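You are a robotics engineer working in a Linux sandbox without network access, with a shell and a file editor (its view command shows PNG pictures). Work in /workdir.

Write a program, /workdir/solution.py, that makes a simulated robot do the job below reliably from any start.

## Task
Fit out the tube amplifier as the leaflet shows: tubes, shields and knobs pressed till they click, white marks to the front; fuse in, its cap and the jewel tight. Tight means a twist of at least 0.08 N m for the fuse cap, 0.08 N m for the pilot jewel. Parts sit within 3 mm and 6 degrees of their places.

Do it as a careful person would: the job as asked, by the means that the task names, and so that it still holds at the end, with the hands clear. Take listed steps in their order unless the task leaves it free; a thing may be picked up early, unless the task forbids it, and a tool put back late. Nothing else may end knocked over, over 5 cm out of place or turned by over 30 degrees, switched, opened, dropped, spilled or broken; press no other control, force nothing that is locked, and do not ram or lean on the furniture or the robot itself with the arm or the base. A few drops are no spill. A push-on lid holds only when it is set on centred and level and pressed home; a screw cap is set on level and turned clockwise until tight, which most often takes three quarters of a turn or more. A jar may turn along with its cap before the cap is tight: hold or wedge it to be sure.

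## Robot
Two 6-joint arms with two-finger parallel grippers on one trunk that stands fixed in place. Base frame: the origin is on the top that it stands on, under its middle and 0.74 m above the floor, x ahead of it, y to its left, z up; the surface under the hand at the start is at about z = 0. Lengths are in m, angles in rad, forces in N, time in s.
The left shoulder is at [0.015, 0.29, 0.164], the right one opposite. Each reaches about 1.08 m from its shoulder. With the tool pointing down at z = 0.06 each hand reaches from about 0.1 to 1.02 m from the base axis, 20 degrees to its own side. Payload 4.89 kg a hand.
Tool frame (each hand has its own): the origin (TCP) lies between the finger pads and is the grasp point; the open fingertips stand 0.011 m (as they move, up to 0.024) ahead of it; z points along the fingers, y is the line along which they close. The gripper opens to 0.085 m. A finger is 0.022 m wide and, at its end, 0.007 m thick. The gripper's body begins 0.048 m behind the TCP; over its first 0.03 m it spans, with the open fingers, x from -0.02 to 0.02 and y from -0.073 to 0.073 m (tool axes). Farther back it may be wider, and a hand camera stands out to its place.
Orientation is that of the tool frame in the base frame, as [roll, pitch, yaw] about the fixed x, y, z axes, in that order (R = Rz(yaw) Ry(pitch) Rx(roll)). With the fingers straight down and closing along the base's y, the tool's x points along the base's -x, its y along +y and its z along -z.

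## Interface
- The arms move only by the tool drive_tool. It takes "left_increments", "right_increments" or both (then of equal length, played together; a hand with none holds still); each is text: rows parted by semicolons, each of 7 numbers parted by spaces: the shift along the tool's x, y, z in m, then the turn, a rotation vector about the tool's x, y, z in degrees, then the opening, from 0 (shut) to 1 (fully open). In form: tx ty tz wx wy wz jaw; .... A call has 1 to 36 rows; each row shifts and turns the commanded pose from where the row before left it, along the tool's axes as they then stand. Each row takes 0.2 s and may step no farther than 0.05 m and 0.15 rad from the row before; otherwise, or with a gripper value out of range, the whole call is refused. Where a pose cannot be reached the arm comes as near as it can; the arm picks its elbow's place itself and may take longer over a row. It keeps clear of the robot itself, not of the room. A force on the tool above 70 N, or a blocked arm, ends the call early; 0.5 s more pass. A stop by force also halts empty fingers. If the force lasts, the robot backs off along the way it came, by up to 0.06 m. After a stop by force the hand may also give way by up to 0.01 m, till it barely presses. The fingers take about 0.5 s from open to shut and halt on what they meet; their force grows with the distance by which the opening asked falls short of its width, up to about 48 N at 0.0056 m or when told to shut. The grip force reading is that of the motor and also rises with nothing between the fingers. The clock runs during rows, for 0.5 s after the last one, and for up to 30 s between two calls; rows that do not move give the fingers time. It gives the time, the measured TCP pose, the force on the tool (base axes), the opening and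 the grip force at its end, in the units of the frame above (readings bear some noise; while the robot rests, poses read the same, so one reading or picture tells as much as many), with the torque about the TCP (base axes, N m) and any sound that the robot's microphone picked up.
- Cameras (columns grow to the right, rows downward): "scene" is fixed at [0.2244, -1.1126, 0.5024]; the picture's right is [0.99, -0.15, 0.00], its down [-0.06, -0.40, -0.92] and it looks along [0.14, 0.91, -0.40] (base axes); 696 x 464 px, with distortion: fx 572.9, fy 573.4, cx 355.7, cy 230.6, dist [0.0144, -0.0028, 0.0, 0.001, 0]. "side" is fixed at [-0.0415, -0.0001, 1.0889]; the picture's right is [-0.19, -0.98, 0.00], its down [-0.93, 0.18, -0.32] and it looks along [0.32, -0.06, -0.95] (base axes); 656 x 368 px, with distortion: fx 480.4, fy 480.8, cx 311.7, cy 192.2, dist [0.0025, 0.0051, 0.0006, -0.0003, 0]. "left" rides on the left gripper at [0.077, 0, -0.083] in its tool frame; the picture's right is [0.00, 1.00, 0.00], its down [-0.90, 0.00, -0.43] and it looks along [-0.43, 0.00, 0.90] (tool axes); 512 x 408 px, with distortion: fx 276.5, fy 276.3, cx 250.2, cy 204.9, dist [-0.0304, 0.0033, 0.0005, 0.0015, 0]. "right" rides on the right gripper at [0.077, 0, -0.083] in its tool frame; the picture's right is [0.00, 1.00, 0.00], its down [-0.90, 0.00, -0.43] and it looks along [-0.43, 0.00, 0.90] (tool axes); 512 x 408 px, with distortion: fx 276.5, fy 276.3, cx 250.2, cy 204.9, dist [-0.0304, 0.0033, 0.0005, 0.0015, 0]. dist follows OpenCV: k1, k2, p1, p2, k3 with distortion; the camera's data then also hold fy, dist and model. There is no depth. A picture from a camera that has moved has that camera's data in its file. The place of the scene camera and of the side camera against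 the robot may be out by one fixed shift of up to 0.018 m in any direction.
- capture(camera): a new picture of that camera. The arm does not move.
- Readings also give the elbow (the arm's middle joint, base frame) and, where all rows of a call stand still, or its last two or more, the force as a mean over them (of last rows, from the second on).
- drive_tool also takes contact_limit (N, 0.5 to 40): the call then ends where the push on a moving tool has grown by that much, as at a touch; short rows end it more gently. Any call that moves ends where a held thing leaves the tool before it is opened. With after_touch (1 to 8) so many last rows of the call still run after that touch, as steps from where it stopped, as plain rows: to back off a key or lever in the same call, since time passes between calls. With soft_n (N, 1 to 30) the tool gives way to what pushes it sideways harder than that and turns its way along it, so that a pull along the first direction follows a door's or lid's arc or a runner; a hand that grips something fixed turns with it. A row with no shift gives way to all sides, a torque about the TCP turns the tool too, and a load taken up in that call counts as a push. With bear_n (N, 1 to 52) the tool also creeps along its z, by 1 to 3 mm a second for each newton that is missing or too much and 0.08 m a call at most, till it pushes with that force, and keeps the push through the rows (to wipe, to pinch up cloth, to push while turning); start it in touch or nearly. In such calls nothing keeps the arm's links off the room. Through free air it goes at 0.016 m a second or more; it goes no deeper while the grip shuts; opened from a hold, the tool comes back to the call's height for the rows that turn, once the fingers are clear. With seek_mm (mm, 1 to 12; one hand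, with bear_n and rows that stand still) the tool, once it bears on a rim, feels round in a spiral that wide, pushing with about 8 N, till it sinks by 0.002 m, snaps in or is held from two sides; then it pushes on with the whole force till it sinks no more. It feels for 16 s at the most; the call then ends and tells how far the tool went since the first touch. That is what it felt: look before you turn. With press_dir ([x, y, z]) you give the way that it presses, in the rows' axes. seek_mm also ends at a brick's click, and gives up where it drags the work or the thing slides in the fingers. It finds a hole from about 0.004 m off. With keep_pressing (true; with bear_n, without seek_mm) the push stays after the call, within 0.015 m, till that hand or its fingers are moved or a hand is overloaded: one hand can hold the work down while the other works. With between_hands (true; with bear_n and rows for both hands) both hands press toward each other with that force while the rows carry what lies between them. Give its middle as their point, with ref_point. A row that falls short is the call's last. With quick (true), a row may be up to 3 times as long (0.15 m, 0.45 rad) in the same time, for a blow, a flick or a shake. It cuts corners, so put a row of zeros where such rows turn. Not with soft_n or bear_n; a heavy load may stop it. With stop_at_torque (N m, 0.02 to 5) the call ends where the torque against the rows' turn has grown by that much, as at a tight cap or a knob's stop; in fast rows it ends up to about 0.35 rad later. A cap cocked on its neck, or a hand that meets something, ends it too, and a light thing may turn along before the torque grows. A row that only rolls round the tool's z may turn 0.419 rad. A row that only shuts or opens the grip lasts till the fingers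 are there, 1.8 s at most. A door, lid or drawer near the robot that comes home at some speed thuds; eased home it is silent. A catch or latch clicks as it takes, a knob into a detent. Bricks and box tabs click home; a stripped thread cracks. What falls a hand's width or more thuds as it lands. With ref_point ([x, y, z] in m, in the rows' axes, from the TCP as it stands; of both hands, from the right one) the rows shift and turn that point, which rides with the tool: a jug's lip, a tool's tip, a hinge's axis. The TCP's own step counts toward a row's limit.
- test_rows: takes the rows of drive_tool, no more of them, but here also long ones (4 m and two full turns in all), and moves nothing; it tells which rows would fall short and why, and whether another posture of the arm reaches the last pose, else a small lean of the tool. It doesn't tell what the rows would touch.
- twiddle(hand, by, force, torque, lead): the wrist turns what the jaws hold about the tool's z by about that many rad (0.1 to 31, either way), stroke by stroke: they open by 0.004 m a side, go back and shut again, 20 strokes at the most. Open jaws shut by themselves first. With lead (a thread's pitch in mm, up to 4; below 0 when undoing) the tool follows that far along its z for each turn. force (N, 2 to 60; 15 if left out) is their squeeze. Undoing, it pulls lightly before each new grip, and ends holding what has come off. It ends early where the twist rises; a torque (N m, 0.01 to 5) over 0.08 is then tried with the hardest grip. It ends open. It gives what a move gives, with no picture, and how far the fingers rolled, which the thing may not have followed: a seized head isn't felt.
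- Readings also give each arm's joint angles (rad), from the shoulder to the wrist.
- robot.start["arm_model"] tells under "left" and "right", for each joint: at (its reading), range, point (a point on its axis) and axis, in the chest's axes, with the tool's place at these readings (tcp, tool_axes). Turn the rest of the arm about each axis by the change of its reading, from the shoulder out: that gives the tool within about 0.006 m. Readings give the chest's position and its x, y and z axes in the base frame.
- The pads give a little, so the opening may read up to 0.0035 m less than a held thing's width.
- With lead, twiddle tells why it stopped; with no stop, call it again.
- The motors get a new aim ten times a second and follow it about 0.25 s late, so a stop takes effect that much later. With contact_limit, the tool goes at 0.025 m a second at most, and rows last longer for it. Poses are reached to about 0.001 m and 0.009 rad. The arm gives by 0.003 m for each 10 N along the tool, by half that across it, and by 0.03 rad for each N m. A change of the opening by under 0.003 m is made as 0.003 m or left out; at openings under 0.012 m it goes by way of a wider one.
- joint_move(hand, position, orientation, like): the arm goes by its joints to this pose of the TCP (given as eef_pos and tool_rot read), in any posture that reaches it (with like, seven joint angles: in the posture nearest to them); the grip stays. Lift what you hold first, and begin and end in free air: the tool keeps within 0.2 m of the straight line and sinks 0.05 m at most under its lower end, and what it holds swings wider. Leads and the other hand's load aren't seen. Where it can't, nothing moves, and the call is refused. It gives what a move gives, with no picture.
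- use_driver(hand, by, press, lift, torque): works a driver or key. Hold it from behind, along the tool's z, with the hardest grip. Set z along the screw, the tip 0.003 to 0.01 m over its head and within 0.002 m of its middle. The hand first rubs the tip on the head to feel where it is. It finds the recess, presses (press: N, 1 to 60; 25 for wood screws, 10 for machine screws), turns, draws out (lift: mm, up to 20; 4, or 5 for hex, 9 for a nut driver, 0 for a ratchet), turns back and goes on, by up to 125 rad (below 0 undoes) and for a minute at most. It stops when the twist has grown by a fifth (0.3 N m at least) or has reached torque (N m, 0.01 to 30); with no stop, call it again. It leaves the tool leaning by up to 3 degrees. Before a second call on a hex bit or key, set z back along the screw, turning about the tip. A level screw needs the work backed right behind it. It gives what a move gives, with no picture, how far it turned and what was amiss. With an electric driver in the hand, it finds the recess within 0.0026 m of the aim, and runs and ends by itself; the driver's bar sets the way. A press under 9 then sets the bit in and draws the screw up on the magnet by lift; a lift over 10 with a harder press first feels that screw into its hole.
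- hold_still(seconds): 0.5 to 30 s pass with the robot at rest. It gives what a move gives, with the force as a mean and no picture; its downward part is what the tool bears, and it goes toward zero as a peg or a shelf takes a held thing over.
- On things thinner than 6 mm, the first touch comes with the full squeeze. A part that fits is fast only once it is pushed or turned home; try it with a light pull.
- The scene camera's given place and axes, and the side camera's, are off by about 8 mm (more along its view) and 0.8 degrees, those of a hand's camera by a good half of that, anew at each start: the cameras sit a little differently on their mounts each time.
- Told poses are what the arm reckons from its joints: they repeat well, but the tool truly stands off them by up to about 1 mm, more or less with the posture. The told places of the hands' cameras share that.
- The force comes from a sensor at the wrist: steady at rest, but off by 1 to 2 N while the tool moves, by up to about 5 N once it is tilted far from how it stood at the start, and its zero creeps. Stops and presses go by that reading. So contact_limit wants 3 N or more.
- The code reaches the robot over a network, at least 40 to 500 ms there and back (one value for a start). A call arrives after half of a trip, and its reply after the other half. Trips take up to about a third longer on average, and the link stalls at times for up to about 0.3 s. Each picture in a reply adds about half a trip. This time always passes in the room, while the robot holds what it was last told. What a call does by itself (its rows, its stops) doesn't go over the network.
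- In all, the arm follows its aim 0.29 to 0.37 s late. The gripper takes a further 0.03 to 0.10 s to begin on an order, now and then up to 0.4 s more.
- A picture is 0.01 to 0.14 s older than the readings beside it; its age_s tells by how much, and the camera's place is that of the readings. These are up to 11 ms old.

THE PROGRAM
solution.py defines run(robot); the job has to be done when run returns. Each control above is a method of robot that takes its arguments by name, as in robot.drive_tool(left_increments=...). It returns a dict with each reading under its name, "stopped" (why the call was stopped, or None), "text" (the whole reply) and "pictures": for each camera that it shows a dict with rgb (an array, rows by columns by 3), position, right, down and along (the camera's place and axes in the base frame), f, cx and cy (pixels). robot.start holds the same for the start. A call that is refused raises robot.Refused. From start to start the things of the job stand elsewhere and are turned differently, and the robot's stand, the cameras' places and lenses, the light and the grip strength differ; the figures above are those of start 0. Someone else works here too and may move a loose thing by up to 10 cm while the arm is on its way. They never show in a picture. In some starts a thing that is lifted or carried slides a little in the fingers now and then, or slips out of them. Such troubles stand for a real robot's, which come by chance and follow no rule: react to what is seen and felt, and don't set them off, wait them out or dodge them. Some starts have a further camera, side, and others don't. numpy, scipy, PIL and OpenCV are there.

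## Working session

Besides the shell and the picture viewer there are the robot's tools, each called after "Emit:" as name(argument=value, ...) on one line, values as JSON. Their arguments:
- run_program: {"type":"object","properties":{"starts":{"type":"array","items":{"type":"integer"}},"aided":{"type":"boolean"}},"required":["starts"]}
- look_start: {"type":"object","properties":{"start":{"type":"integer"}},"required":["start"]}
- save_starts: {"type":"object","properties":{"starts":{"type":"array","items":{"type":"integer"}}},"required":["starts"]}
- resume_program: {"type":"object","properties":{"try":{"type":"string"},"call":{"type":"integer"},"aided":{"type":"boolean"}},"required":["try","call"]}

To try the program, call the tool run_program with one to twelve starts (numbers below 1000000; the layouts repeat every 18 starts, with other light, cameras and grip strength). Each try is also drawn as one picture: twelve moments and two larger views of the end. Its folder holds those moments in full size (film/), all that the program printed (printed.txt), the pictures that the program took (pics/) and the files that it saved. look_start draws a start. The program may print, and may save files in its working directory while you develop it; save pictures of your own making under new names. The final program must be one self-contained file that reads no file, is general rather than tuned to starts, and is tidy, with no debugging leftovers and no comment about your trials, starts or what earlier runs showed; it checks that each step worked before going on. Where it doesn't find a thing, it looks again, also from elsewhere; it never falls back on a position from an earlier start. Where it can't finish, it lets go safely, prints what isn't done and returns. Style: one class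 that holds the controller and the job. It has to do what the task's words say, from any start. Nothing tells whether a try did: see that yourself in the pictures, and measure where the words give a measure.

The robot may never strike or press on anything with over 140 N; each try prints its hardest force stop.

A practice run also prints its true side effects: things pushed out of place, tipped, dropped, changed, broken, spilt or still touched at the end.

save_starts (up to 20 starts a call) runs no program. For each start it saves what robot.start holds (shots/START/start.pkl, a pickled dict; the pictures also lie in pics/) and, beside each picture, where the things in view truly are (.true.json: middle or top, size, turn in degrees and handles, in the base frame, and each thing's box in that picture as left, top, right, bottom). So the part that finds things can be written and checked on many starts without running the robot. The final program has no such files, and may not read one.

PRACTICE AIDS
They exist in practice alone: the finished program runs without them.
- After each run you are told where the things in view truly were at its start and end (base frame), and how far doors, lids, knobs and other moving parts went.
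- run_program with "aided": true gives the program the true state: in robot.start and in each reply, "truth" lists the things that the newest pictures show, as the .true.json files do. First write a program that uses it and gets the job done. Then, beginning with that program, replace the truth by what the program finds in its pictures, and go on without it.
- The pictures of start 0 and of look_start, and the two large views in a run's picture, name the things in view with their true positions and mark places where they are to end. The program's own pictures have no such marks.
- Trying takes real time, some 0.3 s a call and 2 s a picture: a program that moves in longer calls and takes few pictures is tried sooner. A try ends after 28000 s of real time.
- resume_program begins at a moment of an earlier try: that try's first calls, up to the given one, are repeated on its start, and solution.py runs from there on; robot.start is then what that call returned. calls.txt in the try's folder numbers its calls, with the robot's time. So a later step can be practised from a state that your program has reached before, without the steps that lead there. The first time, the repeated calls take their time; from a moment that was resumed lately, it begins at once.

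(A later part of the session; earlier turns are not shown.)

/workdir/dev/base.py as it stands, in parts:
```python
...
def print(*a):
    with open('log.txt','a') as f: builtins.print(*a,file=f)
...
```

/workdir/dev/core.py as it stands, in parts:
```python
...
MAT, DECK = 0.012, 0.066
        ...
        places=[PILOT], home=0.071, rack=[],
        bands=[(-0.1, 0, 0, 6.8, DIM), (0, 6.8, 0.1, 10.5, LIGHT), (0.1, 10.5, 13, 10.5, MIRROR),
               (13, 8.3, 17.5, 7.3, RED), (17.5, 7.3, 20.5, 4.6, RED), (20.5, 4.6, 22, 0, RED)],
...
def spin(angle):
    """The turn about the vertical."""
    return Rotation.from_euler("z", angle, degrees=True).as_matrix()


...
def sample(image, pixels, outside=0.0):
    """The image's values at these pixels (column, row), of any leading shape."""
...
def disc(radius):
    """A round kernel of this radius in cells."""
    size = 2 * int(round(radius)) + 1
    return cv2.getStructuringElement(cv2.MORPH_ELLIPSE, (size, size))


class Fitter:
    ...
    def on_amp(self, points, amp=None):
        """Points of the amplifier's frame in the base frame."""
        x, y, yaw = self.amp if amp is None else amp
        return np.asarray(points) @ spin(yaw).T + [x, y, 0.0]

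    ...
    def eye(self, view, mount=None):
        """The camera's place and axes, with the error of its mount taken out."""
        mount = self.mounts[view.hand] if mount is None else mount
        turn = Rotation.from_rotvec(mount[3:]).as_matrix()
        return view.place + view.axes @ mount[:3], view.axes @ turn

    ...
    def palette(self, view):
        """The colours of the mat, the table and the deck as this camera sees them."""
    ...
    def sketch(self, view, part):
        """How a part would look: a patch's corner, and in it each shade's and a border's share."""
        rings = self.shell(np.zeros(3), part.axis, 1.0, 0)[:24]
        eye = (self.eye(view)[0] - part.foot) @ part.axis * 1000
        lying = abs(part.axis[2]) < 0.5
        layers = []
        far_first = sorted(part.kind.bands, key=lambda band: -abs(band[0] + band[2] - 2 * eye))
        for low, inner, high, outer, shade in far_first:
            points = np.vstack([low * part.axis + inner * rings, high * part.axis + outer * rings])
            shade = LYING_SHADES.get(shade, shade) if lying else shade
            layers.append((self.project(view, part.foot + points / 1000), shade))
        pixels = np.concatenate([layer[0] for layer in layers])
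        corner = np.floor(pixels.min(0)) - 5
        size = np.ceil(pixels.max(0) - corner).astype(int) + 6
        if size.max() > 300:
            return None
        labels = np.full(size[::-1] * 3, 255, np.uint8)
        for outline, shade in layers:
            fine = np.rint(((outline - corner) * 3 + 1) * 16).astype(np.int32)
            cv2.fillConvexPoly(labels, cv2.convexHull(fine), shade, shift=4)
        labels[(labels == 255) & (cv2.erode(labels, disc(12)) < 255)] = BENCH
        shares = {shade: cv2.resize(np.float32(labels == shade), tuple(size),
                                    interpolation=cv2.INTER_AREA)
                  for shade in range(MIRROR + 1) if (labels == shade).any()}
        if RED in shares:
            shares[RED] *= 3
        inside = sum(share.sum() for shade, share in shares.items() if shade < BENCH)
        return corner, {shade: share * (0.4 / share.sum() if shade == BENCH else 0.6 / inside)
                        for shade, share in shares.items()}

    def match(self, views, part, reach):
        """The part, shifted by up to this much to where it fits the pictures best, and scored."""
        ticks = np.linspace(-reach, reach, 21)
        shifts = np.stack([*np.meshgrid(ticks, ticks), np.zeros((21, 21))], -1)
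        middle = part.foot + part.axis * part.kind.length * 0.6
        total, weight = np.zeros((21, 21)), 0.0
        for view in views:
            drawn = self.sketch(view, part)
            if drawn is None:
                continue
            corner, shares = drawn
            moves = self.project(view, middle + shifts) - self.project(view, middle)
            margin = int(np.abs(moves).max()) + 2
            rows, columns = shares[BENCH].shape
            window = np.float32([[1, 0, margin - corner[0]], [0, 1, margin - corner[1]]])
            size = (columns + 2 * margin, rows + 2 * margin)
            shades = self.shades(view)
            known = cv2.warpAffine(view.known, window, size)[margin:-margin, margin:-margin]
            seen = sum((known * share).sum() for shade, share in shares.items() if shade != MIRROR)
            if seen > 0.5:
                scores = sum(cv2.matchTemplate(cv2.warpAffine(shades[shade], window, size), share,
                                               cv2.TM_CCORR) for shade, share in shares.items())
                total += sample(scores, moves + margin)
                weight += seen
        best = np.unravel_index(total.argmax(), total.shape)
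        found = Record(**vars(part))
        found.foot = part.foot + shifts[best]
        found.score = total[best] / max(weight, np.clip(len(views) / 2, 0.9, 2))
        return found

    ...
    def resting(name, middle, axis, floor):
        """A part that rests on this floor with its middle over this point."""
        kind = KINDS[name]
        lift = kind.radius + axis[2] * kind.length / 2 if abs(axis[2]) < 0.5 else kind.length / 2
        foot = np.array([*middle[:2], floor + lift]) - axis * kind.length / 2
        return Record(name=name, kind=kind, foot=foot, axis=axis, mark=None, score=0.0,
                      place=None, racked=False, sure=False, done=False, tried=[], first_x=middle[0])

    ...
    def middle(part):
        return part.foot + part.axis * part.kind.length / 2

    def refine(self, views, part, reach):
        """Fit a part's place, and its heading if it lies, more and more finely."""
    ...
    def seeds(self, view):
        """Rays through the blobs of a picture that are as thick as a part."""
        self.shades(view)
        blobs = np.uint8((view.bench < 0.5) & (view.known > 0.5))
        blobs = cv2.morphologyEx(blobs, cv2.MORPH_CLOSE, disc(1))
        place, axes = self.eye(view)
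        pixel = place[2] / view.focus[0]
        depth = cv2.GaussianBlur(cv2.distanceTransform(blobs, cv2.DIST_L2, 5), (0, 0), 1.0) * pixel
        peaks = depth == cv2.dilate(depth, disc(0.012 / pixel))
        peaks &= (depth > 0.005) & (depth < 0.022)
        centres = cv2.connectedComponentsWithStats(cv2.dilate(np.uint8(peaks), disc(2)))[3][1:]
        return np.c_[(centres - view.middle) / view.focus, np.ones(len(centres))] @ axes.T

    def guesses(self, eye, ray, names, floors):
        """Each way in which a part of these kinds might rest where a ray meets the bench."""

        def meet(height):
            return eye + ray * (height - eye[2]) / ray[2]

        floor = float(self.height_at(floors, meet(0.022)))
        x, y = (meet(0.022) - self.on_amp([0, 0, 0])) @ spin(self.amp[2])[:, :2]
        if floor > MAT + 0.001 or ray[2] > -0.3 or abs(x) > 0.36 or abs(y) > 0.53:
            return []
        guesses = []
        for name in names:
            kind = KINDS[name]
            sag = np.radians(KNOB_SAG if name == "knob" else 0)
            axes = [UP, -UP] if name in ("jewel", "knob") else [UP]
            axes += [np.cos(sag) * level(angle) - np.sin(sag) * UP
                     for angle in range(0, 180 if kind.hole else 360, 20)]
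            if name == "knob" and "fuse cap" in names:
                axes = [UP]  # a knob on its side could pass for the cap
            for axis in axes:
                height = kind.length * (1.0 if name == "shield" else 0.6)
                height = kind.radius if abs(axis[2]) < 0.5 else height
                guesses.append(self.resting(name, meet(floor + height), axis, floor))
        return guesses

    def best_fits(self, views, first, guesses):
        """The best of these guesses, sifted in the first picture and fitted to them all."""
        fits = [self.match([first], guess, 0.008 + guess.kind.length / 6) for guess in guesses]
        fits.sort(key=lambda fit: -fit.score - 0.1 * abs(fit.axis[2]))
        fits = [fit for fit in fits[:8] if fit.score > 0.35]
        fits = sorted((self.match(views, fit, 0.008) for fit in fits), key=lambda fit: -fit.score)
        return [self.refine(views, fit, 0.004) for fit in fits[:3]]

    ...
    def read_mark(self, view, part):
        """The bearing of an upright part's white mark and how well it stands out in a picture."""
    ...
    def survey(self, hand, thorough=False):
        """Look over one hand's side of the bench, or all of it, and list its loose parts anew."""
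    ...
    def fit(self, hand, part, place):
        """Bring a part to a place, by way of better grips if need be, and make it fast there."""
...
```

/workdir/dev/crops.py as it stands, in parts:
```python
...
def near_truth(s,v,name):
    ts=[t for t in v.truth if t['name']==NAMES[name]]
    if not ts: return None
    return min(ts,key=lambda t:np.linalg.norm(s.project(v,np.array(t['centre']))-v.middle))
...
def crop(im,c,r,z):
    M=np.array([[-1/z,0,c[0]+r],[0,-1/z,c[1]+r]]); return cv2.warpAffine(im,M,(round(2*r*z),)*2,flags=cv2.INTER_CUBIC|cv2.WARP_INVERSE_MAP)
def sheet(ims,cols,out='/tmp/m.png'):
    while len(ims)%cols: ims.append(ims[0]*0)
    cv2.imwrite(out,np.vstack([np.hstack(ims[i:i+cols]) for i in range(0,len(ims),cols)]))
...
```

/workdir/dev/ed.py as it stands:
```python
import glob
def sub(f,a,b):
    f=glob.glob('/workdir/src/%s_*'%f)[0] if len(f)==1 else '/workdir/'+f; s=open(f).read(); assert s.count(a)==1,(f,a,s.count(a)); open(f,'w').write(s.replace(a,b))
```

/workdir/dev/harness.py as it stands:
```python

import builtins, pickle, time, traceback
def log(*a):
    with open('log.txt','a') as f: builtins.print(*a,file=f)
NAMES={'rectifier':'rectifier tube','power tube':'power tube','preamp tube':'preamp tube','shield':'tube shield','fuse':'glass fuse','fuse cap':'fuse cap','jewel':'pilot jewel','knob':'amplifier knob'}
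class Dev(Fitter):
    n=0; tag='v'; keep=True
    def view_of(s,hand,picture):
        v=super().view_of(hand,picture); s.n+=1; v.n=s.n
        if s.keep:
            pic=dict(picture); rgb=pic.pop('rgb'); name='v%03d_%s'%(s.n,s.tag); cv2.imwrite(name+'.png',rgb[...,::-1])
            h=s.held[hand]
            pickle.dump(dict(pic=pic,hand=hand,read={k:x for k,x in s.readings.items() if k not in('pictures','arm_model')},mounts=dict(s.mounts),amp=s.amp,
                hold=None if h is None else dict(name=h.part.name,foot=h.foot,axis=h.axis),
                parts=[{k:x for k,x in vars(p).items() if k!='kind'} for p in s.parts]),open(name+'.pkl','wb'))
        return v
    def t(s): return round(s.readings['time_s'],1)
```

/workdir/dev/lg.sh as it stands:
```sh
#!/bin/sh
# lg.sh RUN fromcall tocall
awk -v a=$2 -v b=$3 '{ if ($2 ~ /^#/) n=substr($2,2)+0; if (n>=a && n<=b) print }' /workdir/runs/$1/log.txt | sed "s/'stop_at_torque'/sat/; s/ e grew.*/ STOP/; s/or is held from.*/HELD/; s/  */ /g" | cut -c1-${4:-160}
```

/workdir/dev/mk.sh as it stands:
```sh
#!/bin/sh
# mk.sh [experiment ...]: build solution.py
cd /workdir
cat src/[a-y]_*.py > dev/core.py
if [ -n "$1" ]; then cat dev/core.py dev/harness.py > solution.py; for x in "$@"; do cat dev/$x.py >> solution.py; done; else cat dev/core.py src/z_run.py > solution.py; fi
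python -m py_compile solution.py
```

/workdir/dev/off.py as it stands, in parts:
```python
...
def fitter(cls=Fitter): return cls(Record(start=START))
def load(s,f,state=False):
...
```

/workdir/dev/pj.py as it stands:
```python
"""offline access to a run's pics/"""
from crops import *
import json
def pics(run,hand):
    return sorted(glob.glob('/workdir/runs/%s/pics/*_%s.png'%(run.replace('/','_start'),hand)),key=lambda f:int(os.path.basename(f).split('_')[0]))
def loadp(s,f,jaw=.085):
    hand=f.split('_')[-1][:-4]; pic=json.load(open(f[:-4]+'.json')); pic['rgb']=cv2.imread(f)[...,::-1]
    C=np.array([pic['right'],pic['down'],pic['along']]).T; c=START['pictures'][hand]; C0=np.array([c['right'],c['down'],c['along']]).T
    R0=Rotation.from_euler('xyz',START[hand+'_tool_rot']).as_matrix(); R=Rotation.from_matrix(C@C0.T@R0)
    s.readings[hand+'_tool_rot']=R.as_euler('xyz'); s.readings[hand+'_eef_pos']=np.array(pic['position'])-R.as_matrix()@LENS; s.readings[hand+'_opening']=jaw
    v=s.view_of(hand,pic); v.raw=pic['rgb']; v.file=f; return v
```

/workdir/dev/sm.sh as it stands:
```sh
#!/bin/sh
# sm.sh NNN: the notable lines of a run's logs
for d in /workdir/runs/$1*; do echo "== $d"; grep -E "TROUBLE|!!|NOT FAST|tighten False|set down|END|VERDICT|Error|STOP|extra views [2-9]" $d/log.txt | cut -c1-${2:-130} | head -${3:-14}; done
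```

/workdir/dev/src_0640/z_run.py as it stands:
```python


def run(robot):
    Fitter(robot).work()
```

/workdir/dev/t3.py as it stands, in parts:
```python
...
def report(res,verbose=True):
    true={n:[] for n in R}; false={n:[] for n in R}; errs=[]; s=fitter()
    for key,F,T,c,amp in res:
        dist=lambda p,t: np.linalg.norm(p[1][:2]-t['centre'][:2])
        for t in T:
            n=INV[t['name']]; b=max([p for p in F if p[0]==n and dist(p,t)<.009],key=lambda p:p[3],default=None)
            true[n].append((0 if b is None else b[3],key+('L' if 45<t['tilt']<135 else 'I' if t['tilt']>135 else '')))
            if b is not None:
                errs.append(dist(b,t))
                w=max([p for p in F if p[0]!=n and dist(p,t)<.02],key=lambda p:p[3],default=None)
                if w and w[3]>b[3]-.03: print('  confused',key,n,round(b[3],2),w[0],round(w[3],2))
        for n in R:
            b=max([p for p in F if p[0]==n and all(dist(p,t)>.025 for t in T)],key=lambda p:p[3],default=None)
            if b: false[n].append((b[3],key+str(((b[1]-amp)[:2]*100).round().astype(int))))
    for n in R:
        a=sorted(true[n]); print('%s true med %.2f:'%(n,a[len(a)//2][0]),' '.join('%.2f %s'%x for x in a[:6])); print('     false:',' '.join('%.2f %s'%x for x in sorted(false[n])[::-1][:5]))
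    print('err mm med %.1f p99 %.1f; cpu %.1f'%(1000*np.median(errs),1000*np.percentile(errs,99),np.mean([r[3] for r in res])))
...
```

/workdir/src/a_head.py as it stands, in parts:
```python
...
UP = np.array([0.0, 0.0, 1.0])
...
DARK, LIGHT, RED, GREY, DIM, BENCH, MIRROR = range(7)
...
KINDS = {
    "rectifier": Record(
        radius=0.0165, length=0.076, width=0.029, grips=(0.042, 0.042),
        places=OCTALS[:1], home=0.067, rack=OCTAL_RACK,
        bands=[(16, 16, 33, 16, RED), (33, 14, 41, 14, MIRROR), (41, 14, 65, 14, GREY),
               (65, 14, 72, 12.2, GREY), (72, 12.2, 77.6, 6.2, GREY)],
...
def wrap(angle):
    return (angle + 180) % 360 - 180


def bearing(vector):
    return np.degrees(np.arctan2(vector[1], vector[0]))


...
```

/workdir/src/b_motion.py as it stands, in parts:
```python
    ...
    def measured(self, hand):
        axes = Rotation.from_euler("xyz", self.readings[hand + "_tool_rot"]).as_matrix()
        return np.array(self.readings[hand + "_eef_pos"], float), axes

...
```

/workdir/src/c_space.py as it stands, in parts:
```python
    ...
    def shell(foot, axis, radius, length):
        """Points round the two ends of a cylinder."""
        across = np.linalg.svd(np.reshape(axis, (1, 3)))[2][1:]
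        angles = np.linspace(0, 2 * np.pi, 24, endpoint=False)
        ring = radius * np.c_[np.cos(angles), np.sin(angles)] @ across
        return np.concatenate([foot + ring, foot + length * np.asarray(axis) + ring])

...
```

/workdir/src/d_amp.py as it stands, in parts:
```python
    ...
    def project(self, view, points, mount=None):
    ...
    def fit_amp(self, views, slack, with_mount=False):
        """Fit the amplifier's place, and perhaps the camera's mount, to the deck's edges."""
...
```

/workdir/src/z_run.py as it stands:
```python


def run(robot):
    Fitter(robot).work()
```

```bash
cd /workdir/dev; python - <<'EOF'
from ed import sub
sub('e','''        blobs = cv2.morphologyEx(blobs, cv2.MORPH_CLOSE, disc(1))
        place, axes = self.eye(view)
        pixel = place[2] / view.focus[0]
''','''        blobs = cv2.morphologyEx(blobs, cv2.MORPH_CLOSE, disc(1))
        place, axes = self.eye(view)
        pixel = place[2] / view.focus[0]
        _, gaps, sizes, _ = cv2.connectedComponentsWithStats(1 - blobs, connectivity=4)
        blobs[sizes[gaps, cv2.CC_STAT_AREA] < (0.016 / pixel) ** 2] = 1
''')
sub('e','''        for view in views:
            for ray in self.seeds(view):
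                guesses = self.guesses(self.eye(view)[0], ray, names, floors)
                spots = [self.middle(guess) for guess in guesses[:1]]
                if spots and all(np.linalg.norm(spots[0] - spot) > 0.012 for spot in tried):
                    tried += spots
                    found += self.best_fits(views, view, guesses)
        return found
''','''        for view in sorted(views, key=lambda view: view.place[2]):
            for ray in self.seeds(view):
                guesses = self.guesses(self.eye(view)[0], ray, names, floors)
                if not guesses:
                    continue
                spot = self.middle(guesses[0])
                if sum(np.linalg.norm(spot - other) < 0.012 for other in tried) < 2:
                    fits = self.best_fits(views, view, guesses)
                    tried += [spot] * (1 + any(fit.score > 0.7 for fit in fits))
                    found += fits
        return found
''')
sub('e','''        if floor > MAT + 0.001 or ray[2] > -0.3 or abs(x) > 0.36 or abs(y) > 0.53:
            return []
''','''        if floor > MAT + 0.001 or ray[2] > -0.3 or abs(x) > 0.36 or abs(y) > 0.53:
            return []
        if any(np.linalg.norm((meet(0.022) - base)[:2]) < 0.115 for base in self.bases.values()):
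            return []
''')
sub('dev/t3.py',"dist(p,t)<.009]","dist(p,t)<(.016 if n=='shield' and t['tilt'] else .009)]")
EOF
sh mk.sh; SUB="038_203 038_210 038_206 028_66 028_65 028_60 032_84 032_79 036_112 037_137 037_131 037_130 031_4 031_5 035_96 035_103 021_15 028_62 035_102 038_204"; echo $SUB > sub.txt; python t3.py $SUB
sed -i 's/labels\[(labels == 255) \& (cv2.erode(labels, disc(12)) < 255)\] = BENCH/labels[(cv2.erode(labels, disc(3)) == 255) \& (cv2.erode(labels, disc(15)) < 255)] = BENCH/; s/corner = np.floor(pixels.min(0)) - 5/corner = np.floor(pixels.min(0)) - 6/; s/astype(int) + 6/astype(int) + 7/' core.py; python t3.py $SUB
```

```text
  confused 035_103 knob 0.74 fuse cap 0.72
fuse cap true med 0.60: 0.53 038_210 0.55 032_84 0.55 028_66 0.57 036_112 0.58 031_5 0.58 037_137
     false: 0.34 028_60[-27  -5] 0.26 031_5[-27  -1] 0.25 032_79[-27  -1] 0.24 037_137[-27  -2]
jewel true med 0.72: 0.59 038_203 0.62 037_131 0.63 031_4 0.64 037_130 0.67 038_204I 0.67 032_79
     false: 0.60 028_65[-10 -45] 0.59 032_79[-10 -45] 0.59 035_103[-10 -45] 0.59 028_60[-11 -45] 0.59 038_210[-10 -45]
knob true med 0.76: 0.66 037_131 0.67 038_206 0.68 028_65 0.68 028_65 0.69 038_206 0.69 038_206
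     false: 0.18 021_15[ 13 -20]
shield true med 0.89: 0.78 035_96L 0.80 028_60L 0.80 038_210L 0.82 028_60 0.82 028_66L 0.83 035_102L
     false: 0.75 037_137[ 19 -57] 0.65 031_5[ 19 -57] 0.64 038_203[ 19 -57] 0.55 037_130[ 19 -56] 0.51 028_60[ 19 -26]
err mm med 1.1 p99 4.3; cpu 8.5
  confused 036_112 knob 0.77 fuse cap 0.74
  confused 037_137 knob 0.71 fuse cap 0.7
  confused 037_130 knob 0.73 fuse cap 0.71
  confused 031_4 knob 0.74 fuse cap 0.73
  confused 035_103 knob 0.73 fuse cap 0.75
fuse cap true med 0.60: 0.52 038_210 0.55 032_84 0.55 028_66 0.57 036_112 0.58 031_5 0.58 035_102
     false: 0.36 028_60[-27  -5] 0.30 028_65[-27   0] 0.29 031_5[-27  -1] 0.27 032_79[-27  -2] 0.25 037_137[-27  -1]
jewel true med 0.79: 0.70 038_203 0.72 031_4 0.72 028_60I 0.73 038_204I 0.74 037_131 0.74 032_79
     false: 0.64 032_79[-10 -45] 0.64 028_65[-10 -45] 0.64 028_60[-11 -45] 0.64 035_103[-10 -45] 0.63 037_137[-14 -45]
knob true med 0.76: 0.67 037_131 0.68 038_206 0.68 028_65 0.69 028_65 0.69 038_206 0.70 038_206
     false: 0.28 031_5[ 13 -21] 0.26 037_137[ 13 -21] 0.26 031_4[ 13 -20] 0.25 035_96[ 13 -20] 0.25 028_62[ 13 -20]
shield true med 0.92: 0.80 035_96L 0.82 038_210L 0.82 028_60L 0.83 028_60 0.84 028_66L 0.84 035_102L
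     false: 0.79 037_137[ 19 -57] 0.71 031_5[ 19 -57] 0.67 038_203[ 19 -57] 0.61 037_130[ 19 -56] 0.54 028_66[ 19 -21]
err mm med 1.1 p99 4.6; cpu 10.0
```

```bash
cd /workdir/dev; python - <<'EOF'
from ed import sub
sub('e','''        x, y = (meet(0.022) - self.on_amp([0, 0, 0])) @ spin(self.amp[2])[:, :2]
        if floor > MAT + 0.001 or ray[2] > -0.3 or abs(x) > 0.36 or abs(y) > 0.53:
            return []
        if any(np.linalg.norm((meet(0.022) - base)[:2]) < 0.115 for base in self.bases.values()):
            return []
''','''        if floor > MAT + 0.001 or ray[2] > -0.3 or not self.in_bounds(meet(0.022)):
            return []
''')
sub('e','''    def guesses(self, eye''','''    def in_bounds(self, point):
        """Whether a point is near the board, and not in the foot of one of the arms."""
        x, y, _ = (point - self.on_amp([0, 0, 0])) @ spin(self.amp[2])
        gap = min(np.linalg.norm((point - base)[:2]) for base in self.bases.values())
        return abs(x) < 0.36 and abs(y) < 0.53 and gap > 0.115

    def guesses(self, eye''')
sub('e','''                    found += fits
        return found
''','''                    found += fits
        return [part for part in found if self.in_bounds(self.middle(part))]
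''')
sub('f','''        """The surest of the parts found: one for each spot, and no more than are wanted."""
        kept = []
        for part in sorted(found, key=lambda part: -part.score):
            gaps = [np.linalg.norm((self.middle(part) - self.middle(other))[:2]) for other in kept]
            room = sum(other.name == part.name for other in kept) < wanted.count(part.name)
            if room and part.score > part.kind.scores[0] and min(gaps, default=1.0) > 0.019:
                kept.append(part)
        return kept
''','''        """The best way to share out the wanted parts among the spots where something was found."""
        middles, spots = [], []
        for part in sorted(found, key=lambda part: -part.score):
            if part.score > part.kind.scores[0]:
                gaps = [np.linalg.norm((self.middle(part) - middle)[:2]) for middle in middles]
                if min(gaps, default=1.0) > 0.019:
                    middles.append(self.middle(part))
                    spots.append({part.name: part})
                else:
                    spots[np.argmin(gaps)].setdefault(part.name, part)
        gains = [[spot[name].score if name in spot else 0 for name in wanted] for spot in spots]
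        pairs = zip(*linear_sum_assignment(np.reshape(gains, (len(spots), len(wanted))), True))
        return [spots[row][wanted[column]] for row, column in pairs if gains[row][column]]
''')
sub('a','import least_squares','import least_squares, linear_sum_assignment')
sub('a','hole=(0, 6.5), scores=(0.5, 1.0)','hole=(0, 6.5), scores=(0.45, 1.0)')
EOF
sh mk.sh; python - <<'EOF'
s=open('core.py').read()
s=s.replace('''                total += sample(scores, moves + margin)
                weight += seen
''','''                detail = min(0.3 / np.linalg.norm(view.place - middle), 1.0) ** 2
                total += detail * sample(scores, moves + margin)
                weight += detail * seen
                most += detail
''').replace("total, weight = np.zeros((21, 21)), 0.0","total, weight, most = np.zeros((21, 21)), 0.0, 0.0").replace("max(weight, np.clip(len(views) / 2, 0.9, 2))","max(weight, 0.6*np.clip(len(views) / 2, 0.9, 2))")
open('core.py','w').write(s)
EOF
python t3.py $(cat sub.txt); sh mk.sh; sed -i 's/(0.1, 10.5, 13, 10.5, MIRROR)/(0.1, 10.5, 13, 11.7, MIRROR)/' core.py;  python t3.py $(cat sub.txt)
```

```text
fuse cap true med 0.61: 0.53 038_210 0.56 028_66 0.56 032_84 0.58 036_112 0.59 031_5 0.59 037_137
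     false: 
jewel true med 0.74: 0.61 038_203 0.63 031_4 0.65 037_130 0.66 037_131 0.68 032_79 0.70 038_204I
     false: 0.59 028_65[-10 -45] 0.58 028_60[-11 -45] 0.58 038_210[-10 -45] 0.58 035_103[-10 -45] 0.58 032_79[-10 -45]
knob true med 0.76: 0.67 038_206 0.68 037_131 0.68 028_65 0.69 038_206 0.69 028_65 0.70 038_206
     false: 
shield true med 0.89: 0.78 035_96L 0.80 038_210L 0.80 028_60L 0.82 028_66L 0.83 035_102L 0.83 028_60
     false: 0.53 031_5[ 19 -21] 0.51 028_60[ 19 -27] 0.51 028_66[ 19 -29] 0.51 035_103[ 19 -26] 0.50 028_62[ 20 -29]
err mm med 1.1 p99 4.4; cpu 7.0
  confused 035_103 knob 0.74 fuse cap 0.72
fuse cap true med 0.60: 0.53 038_210 0.55 032_84 0.55 028_66 0.57 036_112 0.58 031_5 0.58 037_137
     false: 0.34 028_60[-27  -5] 0.26 031_5[-27  -1]
jewel true med 0.73: 0.68 038_203 0.68 038_204I 0.69 028_60I 0.70 038_206L 0.70 035_96I 0.71 028_62L
     false: 0.62 028_65[-10 -45] 0.61 035_103[-10 -45] 0.61 028_60[-11 -45] 0.61 032_79[-10 -45] 0.60 036_112[-10 -45]
knob true med 0.76: 0.66 037_131 0.67 038_206 0.68 028_65 0.68 028_65 0.69 038_206 0.69 038_206
     false: 
shield true med 0.89: 0.78 035_96L 0.80 028_60L 0.80 038_210L 0.82 028_60 0.82 028_66L 0.83 035_102L
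     false: 0.53 031_5[ 19 -21] 0.51 028_60[ 19 -26] 0.51 028_66[ 19 -29] 0.50 035_103[ 19 -27] 0.49 028_62[ 20 -29]
err mm med 1.1 p99 4.4; cpu 7.1
```

```bash
cd /workdir/dev; sh mk.sh; cat > p.py <<'EOF'
from crops import *
B=KINDS['jewel'].bands; old=list(B); out=[]
for f in sorted(glob.glob('../runs/03[2-7]*/v*_pick.png')):
    d=pickle.load(open(f[:-4]+'.pkl','rb'))
    if d['hand']!='right' or not any(p['name']=='jewel' and p['place'] is None for p in d['parts']) or not any(p['name']=='fuse cap' and p['place'] for p in d['parts']): continue
    s=fitter(); v=load(s,f,True); p=[p for p in s.parts if p.name=='jewel'][0]
    if np.linalg.norm(s.project(v,s.middle(p))-v.middle)>30: continue
    g=sorted(glob.glob(os.path.dirname(f)+'/v*survey.png')); g=[x for x in g if x<f and pickle.load(open(x[:-4]+'.pkl','rb'))['hand']=='right'][-3:]
    for x in g: s.palette(load(s,x))
    v=load(s,f)
    t=near_truth(s,v,'jewel')
    if t is None: continue
    r=[]
    for rim in (10.5,11.7):
        B[2]=(0.1,10.5,13,rim,MIRROR); q=s.refine([v],p,.012); r+=[*((s.middle(q)-t['centre'])[:2]*1000),q.score]
    out.append([round(p.axis[2])]+r)
a=np.array(out); np.set_printoptions(precision=2,suppress=True)
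for z in (1,0,-1):
    b=a[a[:,0]==z]; print(z,len(b),'rms',np.sqrt((b[:,[1,2,4,5]]**2).mean(0)),'max',np.abs(b[:,[1,2,4,5]]).max(0),'score min',b[:,[3,6]].min(0),'mean',b[:,[3,6]].mean(0))
EOF
python p.py
```

```text
1 37 rms [0.6  0.67 0.59 0.58] max [1.23 1.57 1.26 1.57] score min [0.69 0.7 ] mean [0.82 0.89]
0 13 rms [0.66 0.83 0.74 0.83] max [1.2  1.57 1.27 1.57] score min [0.58 0.61] mean [0.71 0.72]
-1 3 rms [1.77 1.69 1.62 1.69] max [2.03 2.05 1.88 2.05] score min [0.64 0.71] mean [0.72 0.79]
```

```bash
cd /workdir/dev; python - <<'EOF'
from ed import sub
sub('a','(0.1, 10.5, 13, 10.5, MIRROR)','(0.1, 10.5, 13, 11.7, MIRROR)')
sub('a','''        mark=None, hole=None, scores=(0.6, 0.85)),''','''        mark=None, hole=None, scores=(0.62, 0.9)),''')
EOF
sh mk.sh; cd ../runs/038_start203; sed -n '84,112p;150,192p' calls.txt | cut -c1-150; ls pics | sort -n | grep left.png | tr '\n' ' '
```

```text
84 123.7 s capture
85 124.5 s test_rows
86 124.8 s test_rows
87 125.4 s test_rows
88 127.4 s drive_tool
89 127.6 s capture
90 128.1 s test_rows
91 129.4 s drive_tool
92 131.4 s drive_tool
93 132.7 s drive_tool
94 136.5 s drive_tool
95 137.9 s drive_tool
96 139.6 s drive_tool
97 140.2 s test_rows
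98 140.5 s test_rows
99 144.7 s drive_tool
100 144.9 s capture
101 146.6 s drive_tool
102 149.0 s drive_tool
103 167.2 s drive_tool
104 169.6 s drive_tool
105 171.2 s drive_tool
106 172.5 s drive_tool
107 172.8 s test_rows
108 174.1 s drive_tool
109 176.3 s drive_tool
110 176.5 s capture
111 177.0 s test_rows
112 177.2 s test_rows
150 227.8 s test_rows
151 229.9 s drive_tool
152 230.1 s capture
153 230.6 s test_rows
154 231.8 s drive_tool
155 233.6 s drive_tool
156 234.9 s drive_tool
157 238.7 s drive_tool
158 240.1 s drive_tool
159 241.9 s drive_tool
160 242.5 s test_rows
161 242.8 s test_rows
162 247.5 s drive_tool
163 247.7 s capture
164 249.3 s drive_tool
165 252.3 s drive_tool
166 269.8 s drive_tool
167 271.1 s drive_tool
168 272.7 s drive_tool
169 274.7 s drive_tool
170 292.1 s drive_tool
171 293.4 s drive_tool
172 295.3 s drive_tool
173 297.3 s drive_tool
174 314.8 s drive_tool
175 316.0 s drive_tool
176 316.3 s test_rows
177 320.8 s drive_tool
178 322.0 s drive_tool
179 323.3 s drive_tool
180 325.3 s drive_tool
181 342.3 s drive_tool
182 343.7 s drive_tool
183 345.4 s drive_tool
184 345.6 s test_rows
185 347.4 s drive_tool
186 347.7 s test_rows
187 349.1 s drive_tool
188 352.8 s drive_tool
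189 353.0 s capture
190 353.7 s test_rows
191 357.9 s drive_tool
192 358.2 s capture
000_left.png 006_left.png 010_left.png 013_left.png 017_left.png 020_left.png 024_left.png 028_left.png 032_left.png 036_left.png 040_left.png 045_left.png 059_left.png 069_left.png 086_left.png 099_left.png 103_left.png 108_left.png 121_left.png 134_left.png 150_left.png 162_left.png 165_left.png 168_left.png 172_left.png 175_left.png 180_left.png 193_left.png 223_left.png 226_left.png 230_left.png 233_left.png 236_left.png 239_left.png 244_left.png 256_left.png 264_left.png 279_left.png 292_left.png 297_left.png 309_left.png 327_left.png 338_left.png 359_left.png 370_left.png 577_left.png 588_left.png 
```

```bash
cd /workdir/dev; sh mk.sh x3
```

```text
(no output)
```

Emit:
run_program(starts=[203,15], aided=true)

```text
start 203: the program ran to its end; ended at 1684 s after 1009 calls; force stops 0; side effects: none; picture: runs/039_start203/film.png
truly, at the start (base frame, m): rectifier tube middle [0.26, 0.305, 0.052], turned -40.0 degrees; power tube middle [0.39, 0.305, 0.06], turned -150.0 degrees; power tube middle [0.325, 0.305, 0.06], turned -65.0 degrees; preamp tube middle [0.39, 0.235, 0.04], turned -90.0 degrees; tube shield middle [0.425, -0.225, 0.04], turned -90.0 degrees; preamp tube middle [0.325, 0.235, 0.04], turned -90.0 degrees; tube shield middle [0.359, -0.225, 0.04], turned -90.0 degrees; preamp tube middle [0.26, 0.235, 0.04], turned -90.0 degrees; tube shield middle [0.293, -0.225, 0.04], turned -90.0 degrees; fuse cap middle [0.443, -0.348, 0.025], turned 88.0 degrees; pilot jewel middle [0.369, -0.282, 0.023], turned -64.0 degrees; amplifier knob middle [0.212, -0.211, 0.022], turned -52.0 degrees; amplifier knob middle [0.31, -0.3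, 0.022], turned -140.0 degrees; amplifier knob middle [0.249, -0.3, 0.022], turned -20.0 degrees; amplifier knob middle [0.188, -0.3, 0.022], turned -110.0 degrees; amplifier leaflet middle [0.585, -0.39, 0.133], turned -90.0 degrees
truly, at the end (base frame, m): glass fuse middle [0.303, 0.131, 0.09], turned -90.0 degrees; rectifier tube middle [0.367, 0.055, 0.105], turned -89.0 degrees; power tube middle [0.367, -0.057, 0.113], turned -89.0 degrees; power tube middle [0.367, -0.001, 0.113], turned -90.0 degrees; preamp tube middle [0.309, -0.057, 0.096], turned -121.0 degrees; tube shield middle [0.309, 0.055, 0.102], turned -96.0 degrees; preamp tube middle [0.309, -0.001, 0.096], turned -75.0 degrees; tube shield middle [0.309, -0.001, 0.102], turned -135.0 degrees; preamp tube middle [0.309, 0.055, 0.096], turned -103.0 degrees; tube shield middle [0.309, -0.057, 0.102], turned -91.0 degrees; fuse cap middle [0.303, 0.131, 0.098], turned 88.0 degrees; pilot jewel middle [0.303, -0.133, 0.08], turned -65.0 degrees; amplifier knob middle [0.251, 0.03, 0.079], turned -90.0 degrees; amplifier knob middle [0.251, -0.094, 0.079], turned -92.0 degrees; amplifier knob middle [0.251, -0.032, 0.079], turned -90.0 degrees; amplifier knob middle [0.251, 0.092, 0.079], turned -91.0 degrees
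Looking again, since the fingers missed the shield.
The amplifier is fitted out.

start 15: the program ran to its end; ended at 1603 s after 982 calls; force stops 0; side effects: none; picture: runs/039_start15/film.png
truly, at the start (base frame, m): rectifier tube middle [0.31, 0.405, 0.052], turned -40.0 degrees; power tube middle [0.44, 0.405, 0.06], turned -150.0 degrees; power tube middle [0.375, 0.405, 0.06], turned -65.0 degrees; preamp tube middle [0.44, 0.335, 0.04], turned -90.0 degrees; tube shield middle [0.475, -0.125, 0.04], turned -90.0 degrees; preamp tube middle [0.375, 0.335, 0.04], turned -90.0 degrees; tube shield middle [0.412, -0.138, 0.027], turned -86.0 degrees; preamp tube middle [0.31, 0.335, 0.04], turned -90.0 degrees; tube shield middle [0.329, -0.136, 0.027], turned 89.0 degrees; fuse cap middle [0.437, -0.228, 0.025], turned -67.0 degrees; pilot jewel middle [0.388, -0.296, 0.01], turned 80.0 degrees; amplifier knob middle [0.275, -0.125, 0.022], turned -55.0 degrees; amplifier knob middle [0.36, -0.2, 0.022], turned -140.0 degrees; amplifier knob middle [0.299, -0.2, 0.022], turned -20.0 degrees; amplifier knob middle [0.238, -0.2, 0.022], turned -110.0 degrees; amplifier leaflet middle [0.635, -0.29, 0.133], turned -90.0 degrees
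truly, at the end (base frame, m): glass fuse middle [0.353, 0.232, 0.09], turned -90.0 degrees; rectifier tube middle [0.417, 0.156, 0.105], turned -90.0 degrees; power tube middle [0.417, 0.044, 0.113], turned -89.0 degrees; power tube middle [0.417, 0.1, 0.113], turned -89.0 degrees; preamp tube middle [0.359, 0.044, 0.096], turned -123.0 degrees; tube shield middle [0.359, 0.156, 0.102], turned -90.0 degrees; preamp tube middle [0.359, 0.1, 0.096], turned -76.0 degrees; tube shield middle [0.359, 0.1, 0.102], turned 107.0 degrees; preamp tube middle [0.359, 0.156, 0.096], turned -90.0 degrees; tube shield middle [0.359, 0.044, 0.102], turned -47.0 degrees; fuse cap middle [0.353, 0.232, 0.098], turned -67.0 degrees; pilot jewel middle [0.353, -0.032, 0.08], turned 12.0 degrees; amplifier knob middle [0.301, 0.131, 0.079], turned -90.0 degrees; amplifier knob middle [0.301, 0.007, 0.079], turned -90.0 degrees; amplifier knob middle [0.301, 0.069, 0.079], turned -89.0 degrees; amplifier knob middle [0.301, 0.193, 0.079], turned -90.0 degrees
The amplifier is fitted out.
```

```bash
cd /workdir/dev; sh sm.sh 039; sh lg.sh 039_start203 30 260 170 | grep -v "feel\|plan\|bear_n"
```

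```text
== /workdir/runs/039_start15
 507.1 #316  set down [ 344.1 -144.6   49. ] y-90 t70
 606.8 #378  set down [ 456.9 -313.7   44.8] y-30 t-45
 957.1 #576  set down [ 460.1 -171.3   33.8] y-90 t70
1602.4 #982 END cpu 56
1602.4 #982 VERDICT amp [np.float64(0.3605), np.float64(0.1), 0] -89.6 
== /workdir/runs/039_start203
 442.5 #296 TROUBLE RuntimeError('the fingers missed the shield') ["    r=super().pick(h,p,g); s.L(' picked',r,'open',s.opening(h)
1290.2 #727  set down [ 429.  -236.    42.6] y0 t15
1472.9 #863  set down [ 429.2 -240.    45.8] y0 t15
1678.5 #1006 END cpu 215
1683.8 #1009 VERDICT amp [np.float64(0.311), np.float64(-0.0013), 0] -89.7 
 51.9 #32 mark v10 exam -128.7/0.21 | truth d[-1. 0.4 0.5] mark -130 T0
 51.9 #32 examined rectifier foot[258.5 303.9 14.5] ax[0. 0. 1.] mark -128.7 sc 0.67 | truth d[-1.5 -1.1 0.5] mark -130 T0
 55.7 #37 mark v11 pick -129.9/0.21 | truth d[-0.6 0.1 0.5] mark -130 T0
 68.0 #44 picked True open 0.0289 foot [-0.2 -0. 64.9]
 68.0 #45 insert [364.6 56. 131.9] y2 t-0
 73.1 #48 mark v12 insert 179.8/0.23 
 84.6 #56 mark v13 align -178.6/0.23 | truth d[-0.8 -0.4 -1. ] mark -179 T0
 98.8 #67 mark v14 align -178.6/0.24 | truth d[-0.9 -0.2 0. ] mark -179 T0
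 98.8 #67 DONE rectifier
 98.8 #67 FIT power tube foot[323.5 304.7 14.5] ax[0. 0. 1.] mark None sc 0.86 (0.056, 0.0)
 102.8 #70 mark v15 exam -155.3/0.17 | truth d[-2.8 -0.3 0.5] mark -155 T0
 102.8 #70 examined power tube foot[323.5 304.7 14.5] ax[0. 0. 1.] mark -155.3 sc 0.86 | truth d[-1.5 -0.3 0.5] mark -155 T0
 106.4 #75 mark v16 pick -154.8/0.22 | truth d[-1.2 0.6 0.5] mark -155 T0
 118.2 #82 picked True open 0.03 foot [-0.3 -0. 83.9]
 118.2 #83 insert [365.4 -0.2 150.9] y-0 t0
 123.2 #86 mark v17 insert -176.3/0.22 
 138.6 #97 amp moved [-0.6 0.7] -0.02 extra views 1
 138.6 #97 mark v18 align 177.7/0.24 | truth d[-1.1 0.1 -1. ] mark 177 T0
 151.7 #105 {sat: 0.3} [364.8 0.1 148.9] y1.8 F [ 0.6 -0.2 0.2] Tz 0.02 
 162.2 #114 amp moved [ 0.3 -0.4] -0.03 extra views 1
 162.2 #114 mark v20 align -179.6/0.24 | truth d[-0.8 -0.4 -1. ] mark -180 T0
 177.0 #125 mark v22 align 179.8/0.24 | truth d[-0.9 -0.6 0. ] mark -180 T0
 177.0 #125 DONE power tube
 177.0 #125 FIT power tube foot[388.8 305.5 14.5] ax[0. 0. 1.] mark None sc 0.93 (0.056, -0.056)
 181.2 #128 mark v23 exam 179.6/0.04 | truth d[-0.6 0.5 0.5] mark 120 T0
 183.3 #131 mark v24 exam -155.2/0.04 | truth d[-1.2 0. 0.5] mark 120 T0
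 187.3 #134 mark v25 exam -128.8/0.03 | truth d[-1. -1. 0.5] mark 120 T0
 193.0 #137 mark v26 exam 119.3/0.20 | truth d[-0.1 0.8 0.5] mark 120 T0
 193.0 #137 examined power tube foot[388.8 305.5 14.5] ax[0. 0. 1.] mark 119.3 sc 0.93 | truth d[-1.2 0.5 0.5] mark 120 T0
 196.7 #142 mark v27 pick 63.6/0.02 | truth d[-0.4 0.3 0.5] mark 120 T0
 208.9 #149 picked True open 0.0297 foot [-0. 0. 82.3]
 208.9 #150 insert [365.5 -56.5 149.3] y-44 t0
 214.3 #153 mark v28 insert 129.7/0.01 
 226.9 #161 mark v29 align -178.6/0.22 | truth d[-0.7 -0.4 -1. ] mark -179 T0
 243.3 #173 mark v30 align -178.8/0.21 | truth d[-0.9 -0.7 0. ] mark -179 T0
 243.3 #173 DONE power tube
 243.3 #173 FIT preamp tube foot[259.4 233.6 12. ] ax[0. 0. 1.] mark None sc 0.84 (-0.002, 0.056)
 243.3 #173 examined preamp tube foot[259.4 233.6 12. ] ax[0. 0. 1.] mark None sc 0.84 | truth d[-0.6 -1.4 0. ] mark -180 T0
 260.3 #185 picked True open 0.0208 foot [-0.9 -0. 51.8]
 260.3 #186 insert [305.9 54.9 119.8] y0 t0
 264.1 #189 amp moved [1.3 0.4] 0.02 extra views 0
 283.4 #201 DONE preamp tube
 283.4 #201 FIT preamp tube foot[324.7 234.1 12. ] ax[0. 0. 1.] mark None sc 0.86 (-0.002, 0.0)
 283.4 #201 examined preamp tube foot[324.7 234.1 12. ] ax[0. 0. 1.] mark None sc 0.86 | truth d[-0.3 -0.9 0. ] mark -180 T0
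 301.3 #214 picked True open 0.0205 foot [-1. 0. 51.2]
 301.3 #215 insert [307.1 -0.7 119.2] y0 t-0
 330.7 #231 DONE preamp tube
 330.7 #231 FIT preamp tube foot[390. 234.6 12. ] ax[0. 0. 1.] mark None sc 0.90 (-0.002, -0.056)
 330.7 #231 examined preamp tube foot[390. 234.6 12. ] ax[0. 0. 1.] mark None sc 0.90 | truth d[-0. -0.4 0. ] mark -180 T0
 349.1 #244 picked True open 0.0205 foot [-0.1 -0. 51.2]
 349.1 #245 insert [308. -56.7 119.2] y0 t0
 373.1 #260 DONE preamp tube
```

```bash
cd /workdir/dev; cat > p.py <<'EOF'
from pj import *
s=fitter(); F=pics('038/203','left'); s.amp=np.array([.310,0,0.])
vs=[loadp(s,f) for f in F[2:6]]; print(s.fit_amp(vs,20,True),s.amp,s.mounts['left'])
ims=[]
for n in (162,165,168,172,175,180):
    v=loadp(s,[f for f in F if '/%d_'%n in f][0]); p=s.resting('power tube',np.array([.389,.3052]),UP,.0145); p.foot=s.match([v],p,.0015).foot
    m=s.read_mark(v,p); print(n,wrap(m[0]).round(1),m[1].round(3),'eye bearing',bearing(s.eye(v)[0]-p.foot).round())
    ims.append(crop(np.uint8(255*(v.raw[...,::-1]/255)**.7),s.project(v,p.foot+.025*UP),42,3))
sheet(ims,6)
EOF
rm -f /tmp/m.png; python p.py
```

```text
True [ 0.30922135 -0.0004126   0.34369167] [ 0.00434892  0.00520419 -0.00397722  0.00091904 -0.00162715 -0.0158213 ]
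162 0.0 0.0 eye bearing -113.0
165 153.6 0.033 eye bearing 178.0
168 -169.0 0.003 eye bearing -176.0
172 -85.0 0.006 eye bearing -108.0
175 120.0 0.13 eye bearing 103.0
180 120.9 0.129 eye bearing 118.0
```

View /tmp/m.png

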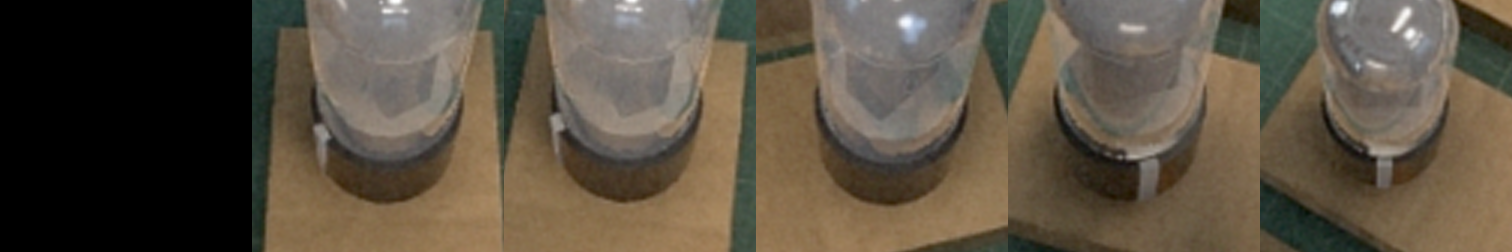

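```bash
cd /workdir/dev; cat > p.py <<'EOF'
from pj import *
s=fitter(); F=pics('038/203','left'); s.amp=np.array([.310,0,0.])
vs=[loadp(s,f) for f in F[2:6]]; s.fit_amp(vs,20,True)
ims=[]
for n in (121,193,256):
    f=[f for f in F if '/%d_'%n in f][0]; v=loadp(s,f,.03); P,A=s.measured('left'); print(n,P.round(4),bearing(A[:,1])-90)
    p=Record(kind=KINDS['power tube'],foot=P+A@[0,0,.083]); print(s.read_mark(v,p))
    im=v.raw[...,::-1].copy()
    for q in s.project(v,s.shell(p.foot+.016*UP,UP,.0165,.017)): cv2.circle(im,tuple(q.round().astype(int)),0,(0,255,0))
    ims.append(cv2.resize(np.uint8(255*(im[::-1,::-1]/255)**.7)[60:330,130:390],None,fx=2,fy=2))
sheet(ims,3)
EOF
rm -f /tmp/m.png; python p.py
```

```text
121 [ 0.3645 -0.0007  0.2233] -0.3445043221756947
(np.float64(181.2607656279754), np.float64(0.2443570186949013))
193 [ 0.3647 -0.0568  0.2224] 0.5325375225636719
(np.float64(183.15851357832742), np.float64(0.25639528773135706))
256 [ 0.3651 -0.0572  0.2222] 7.962498951445923
(np.float64(179.4092300098664), np.float64(0.21064104648138515))
```

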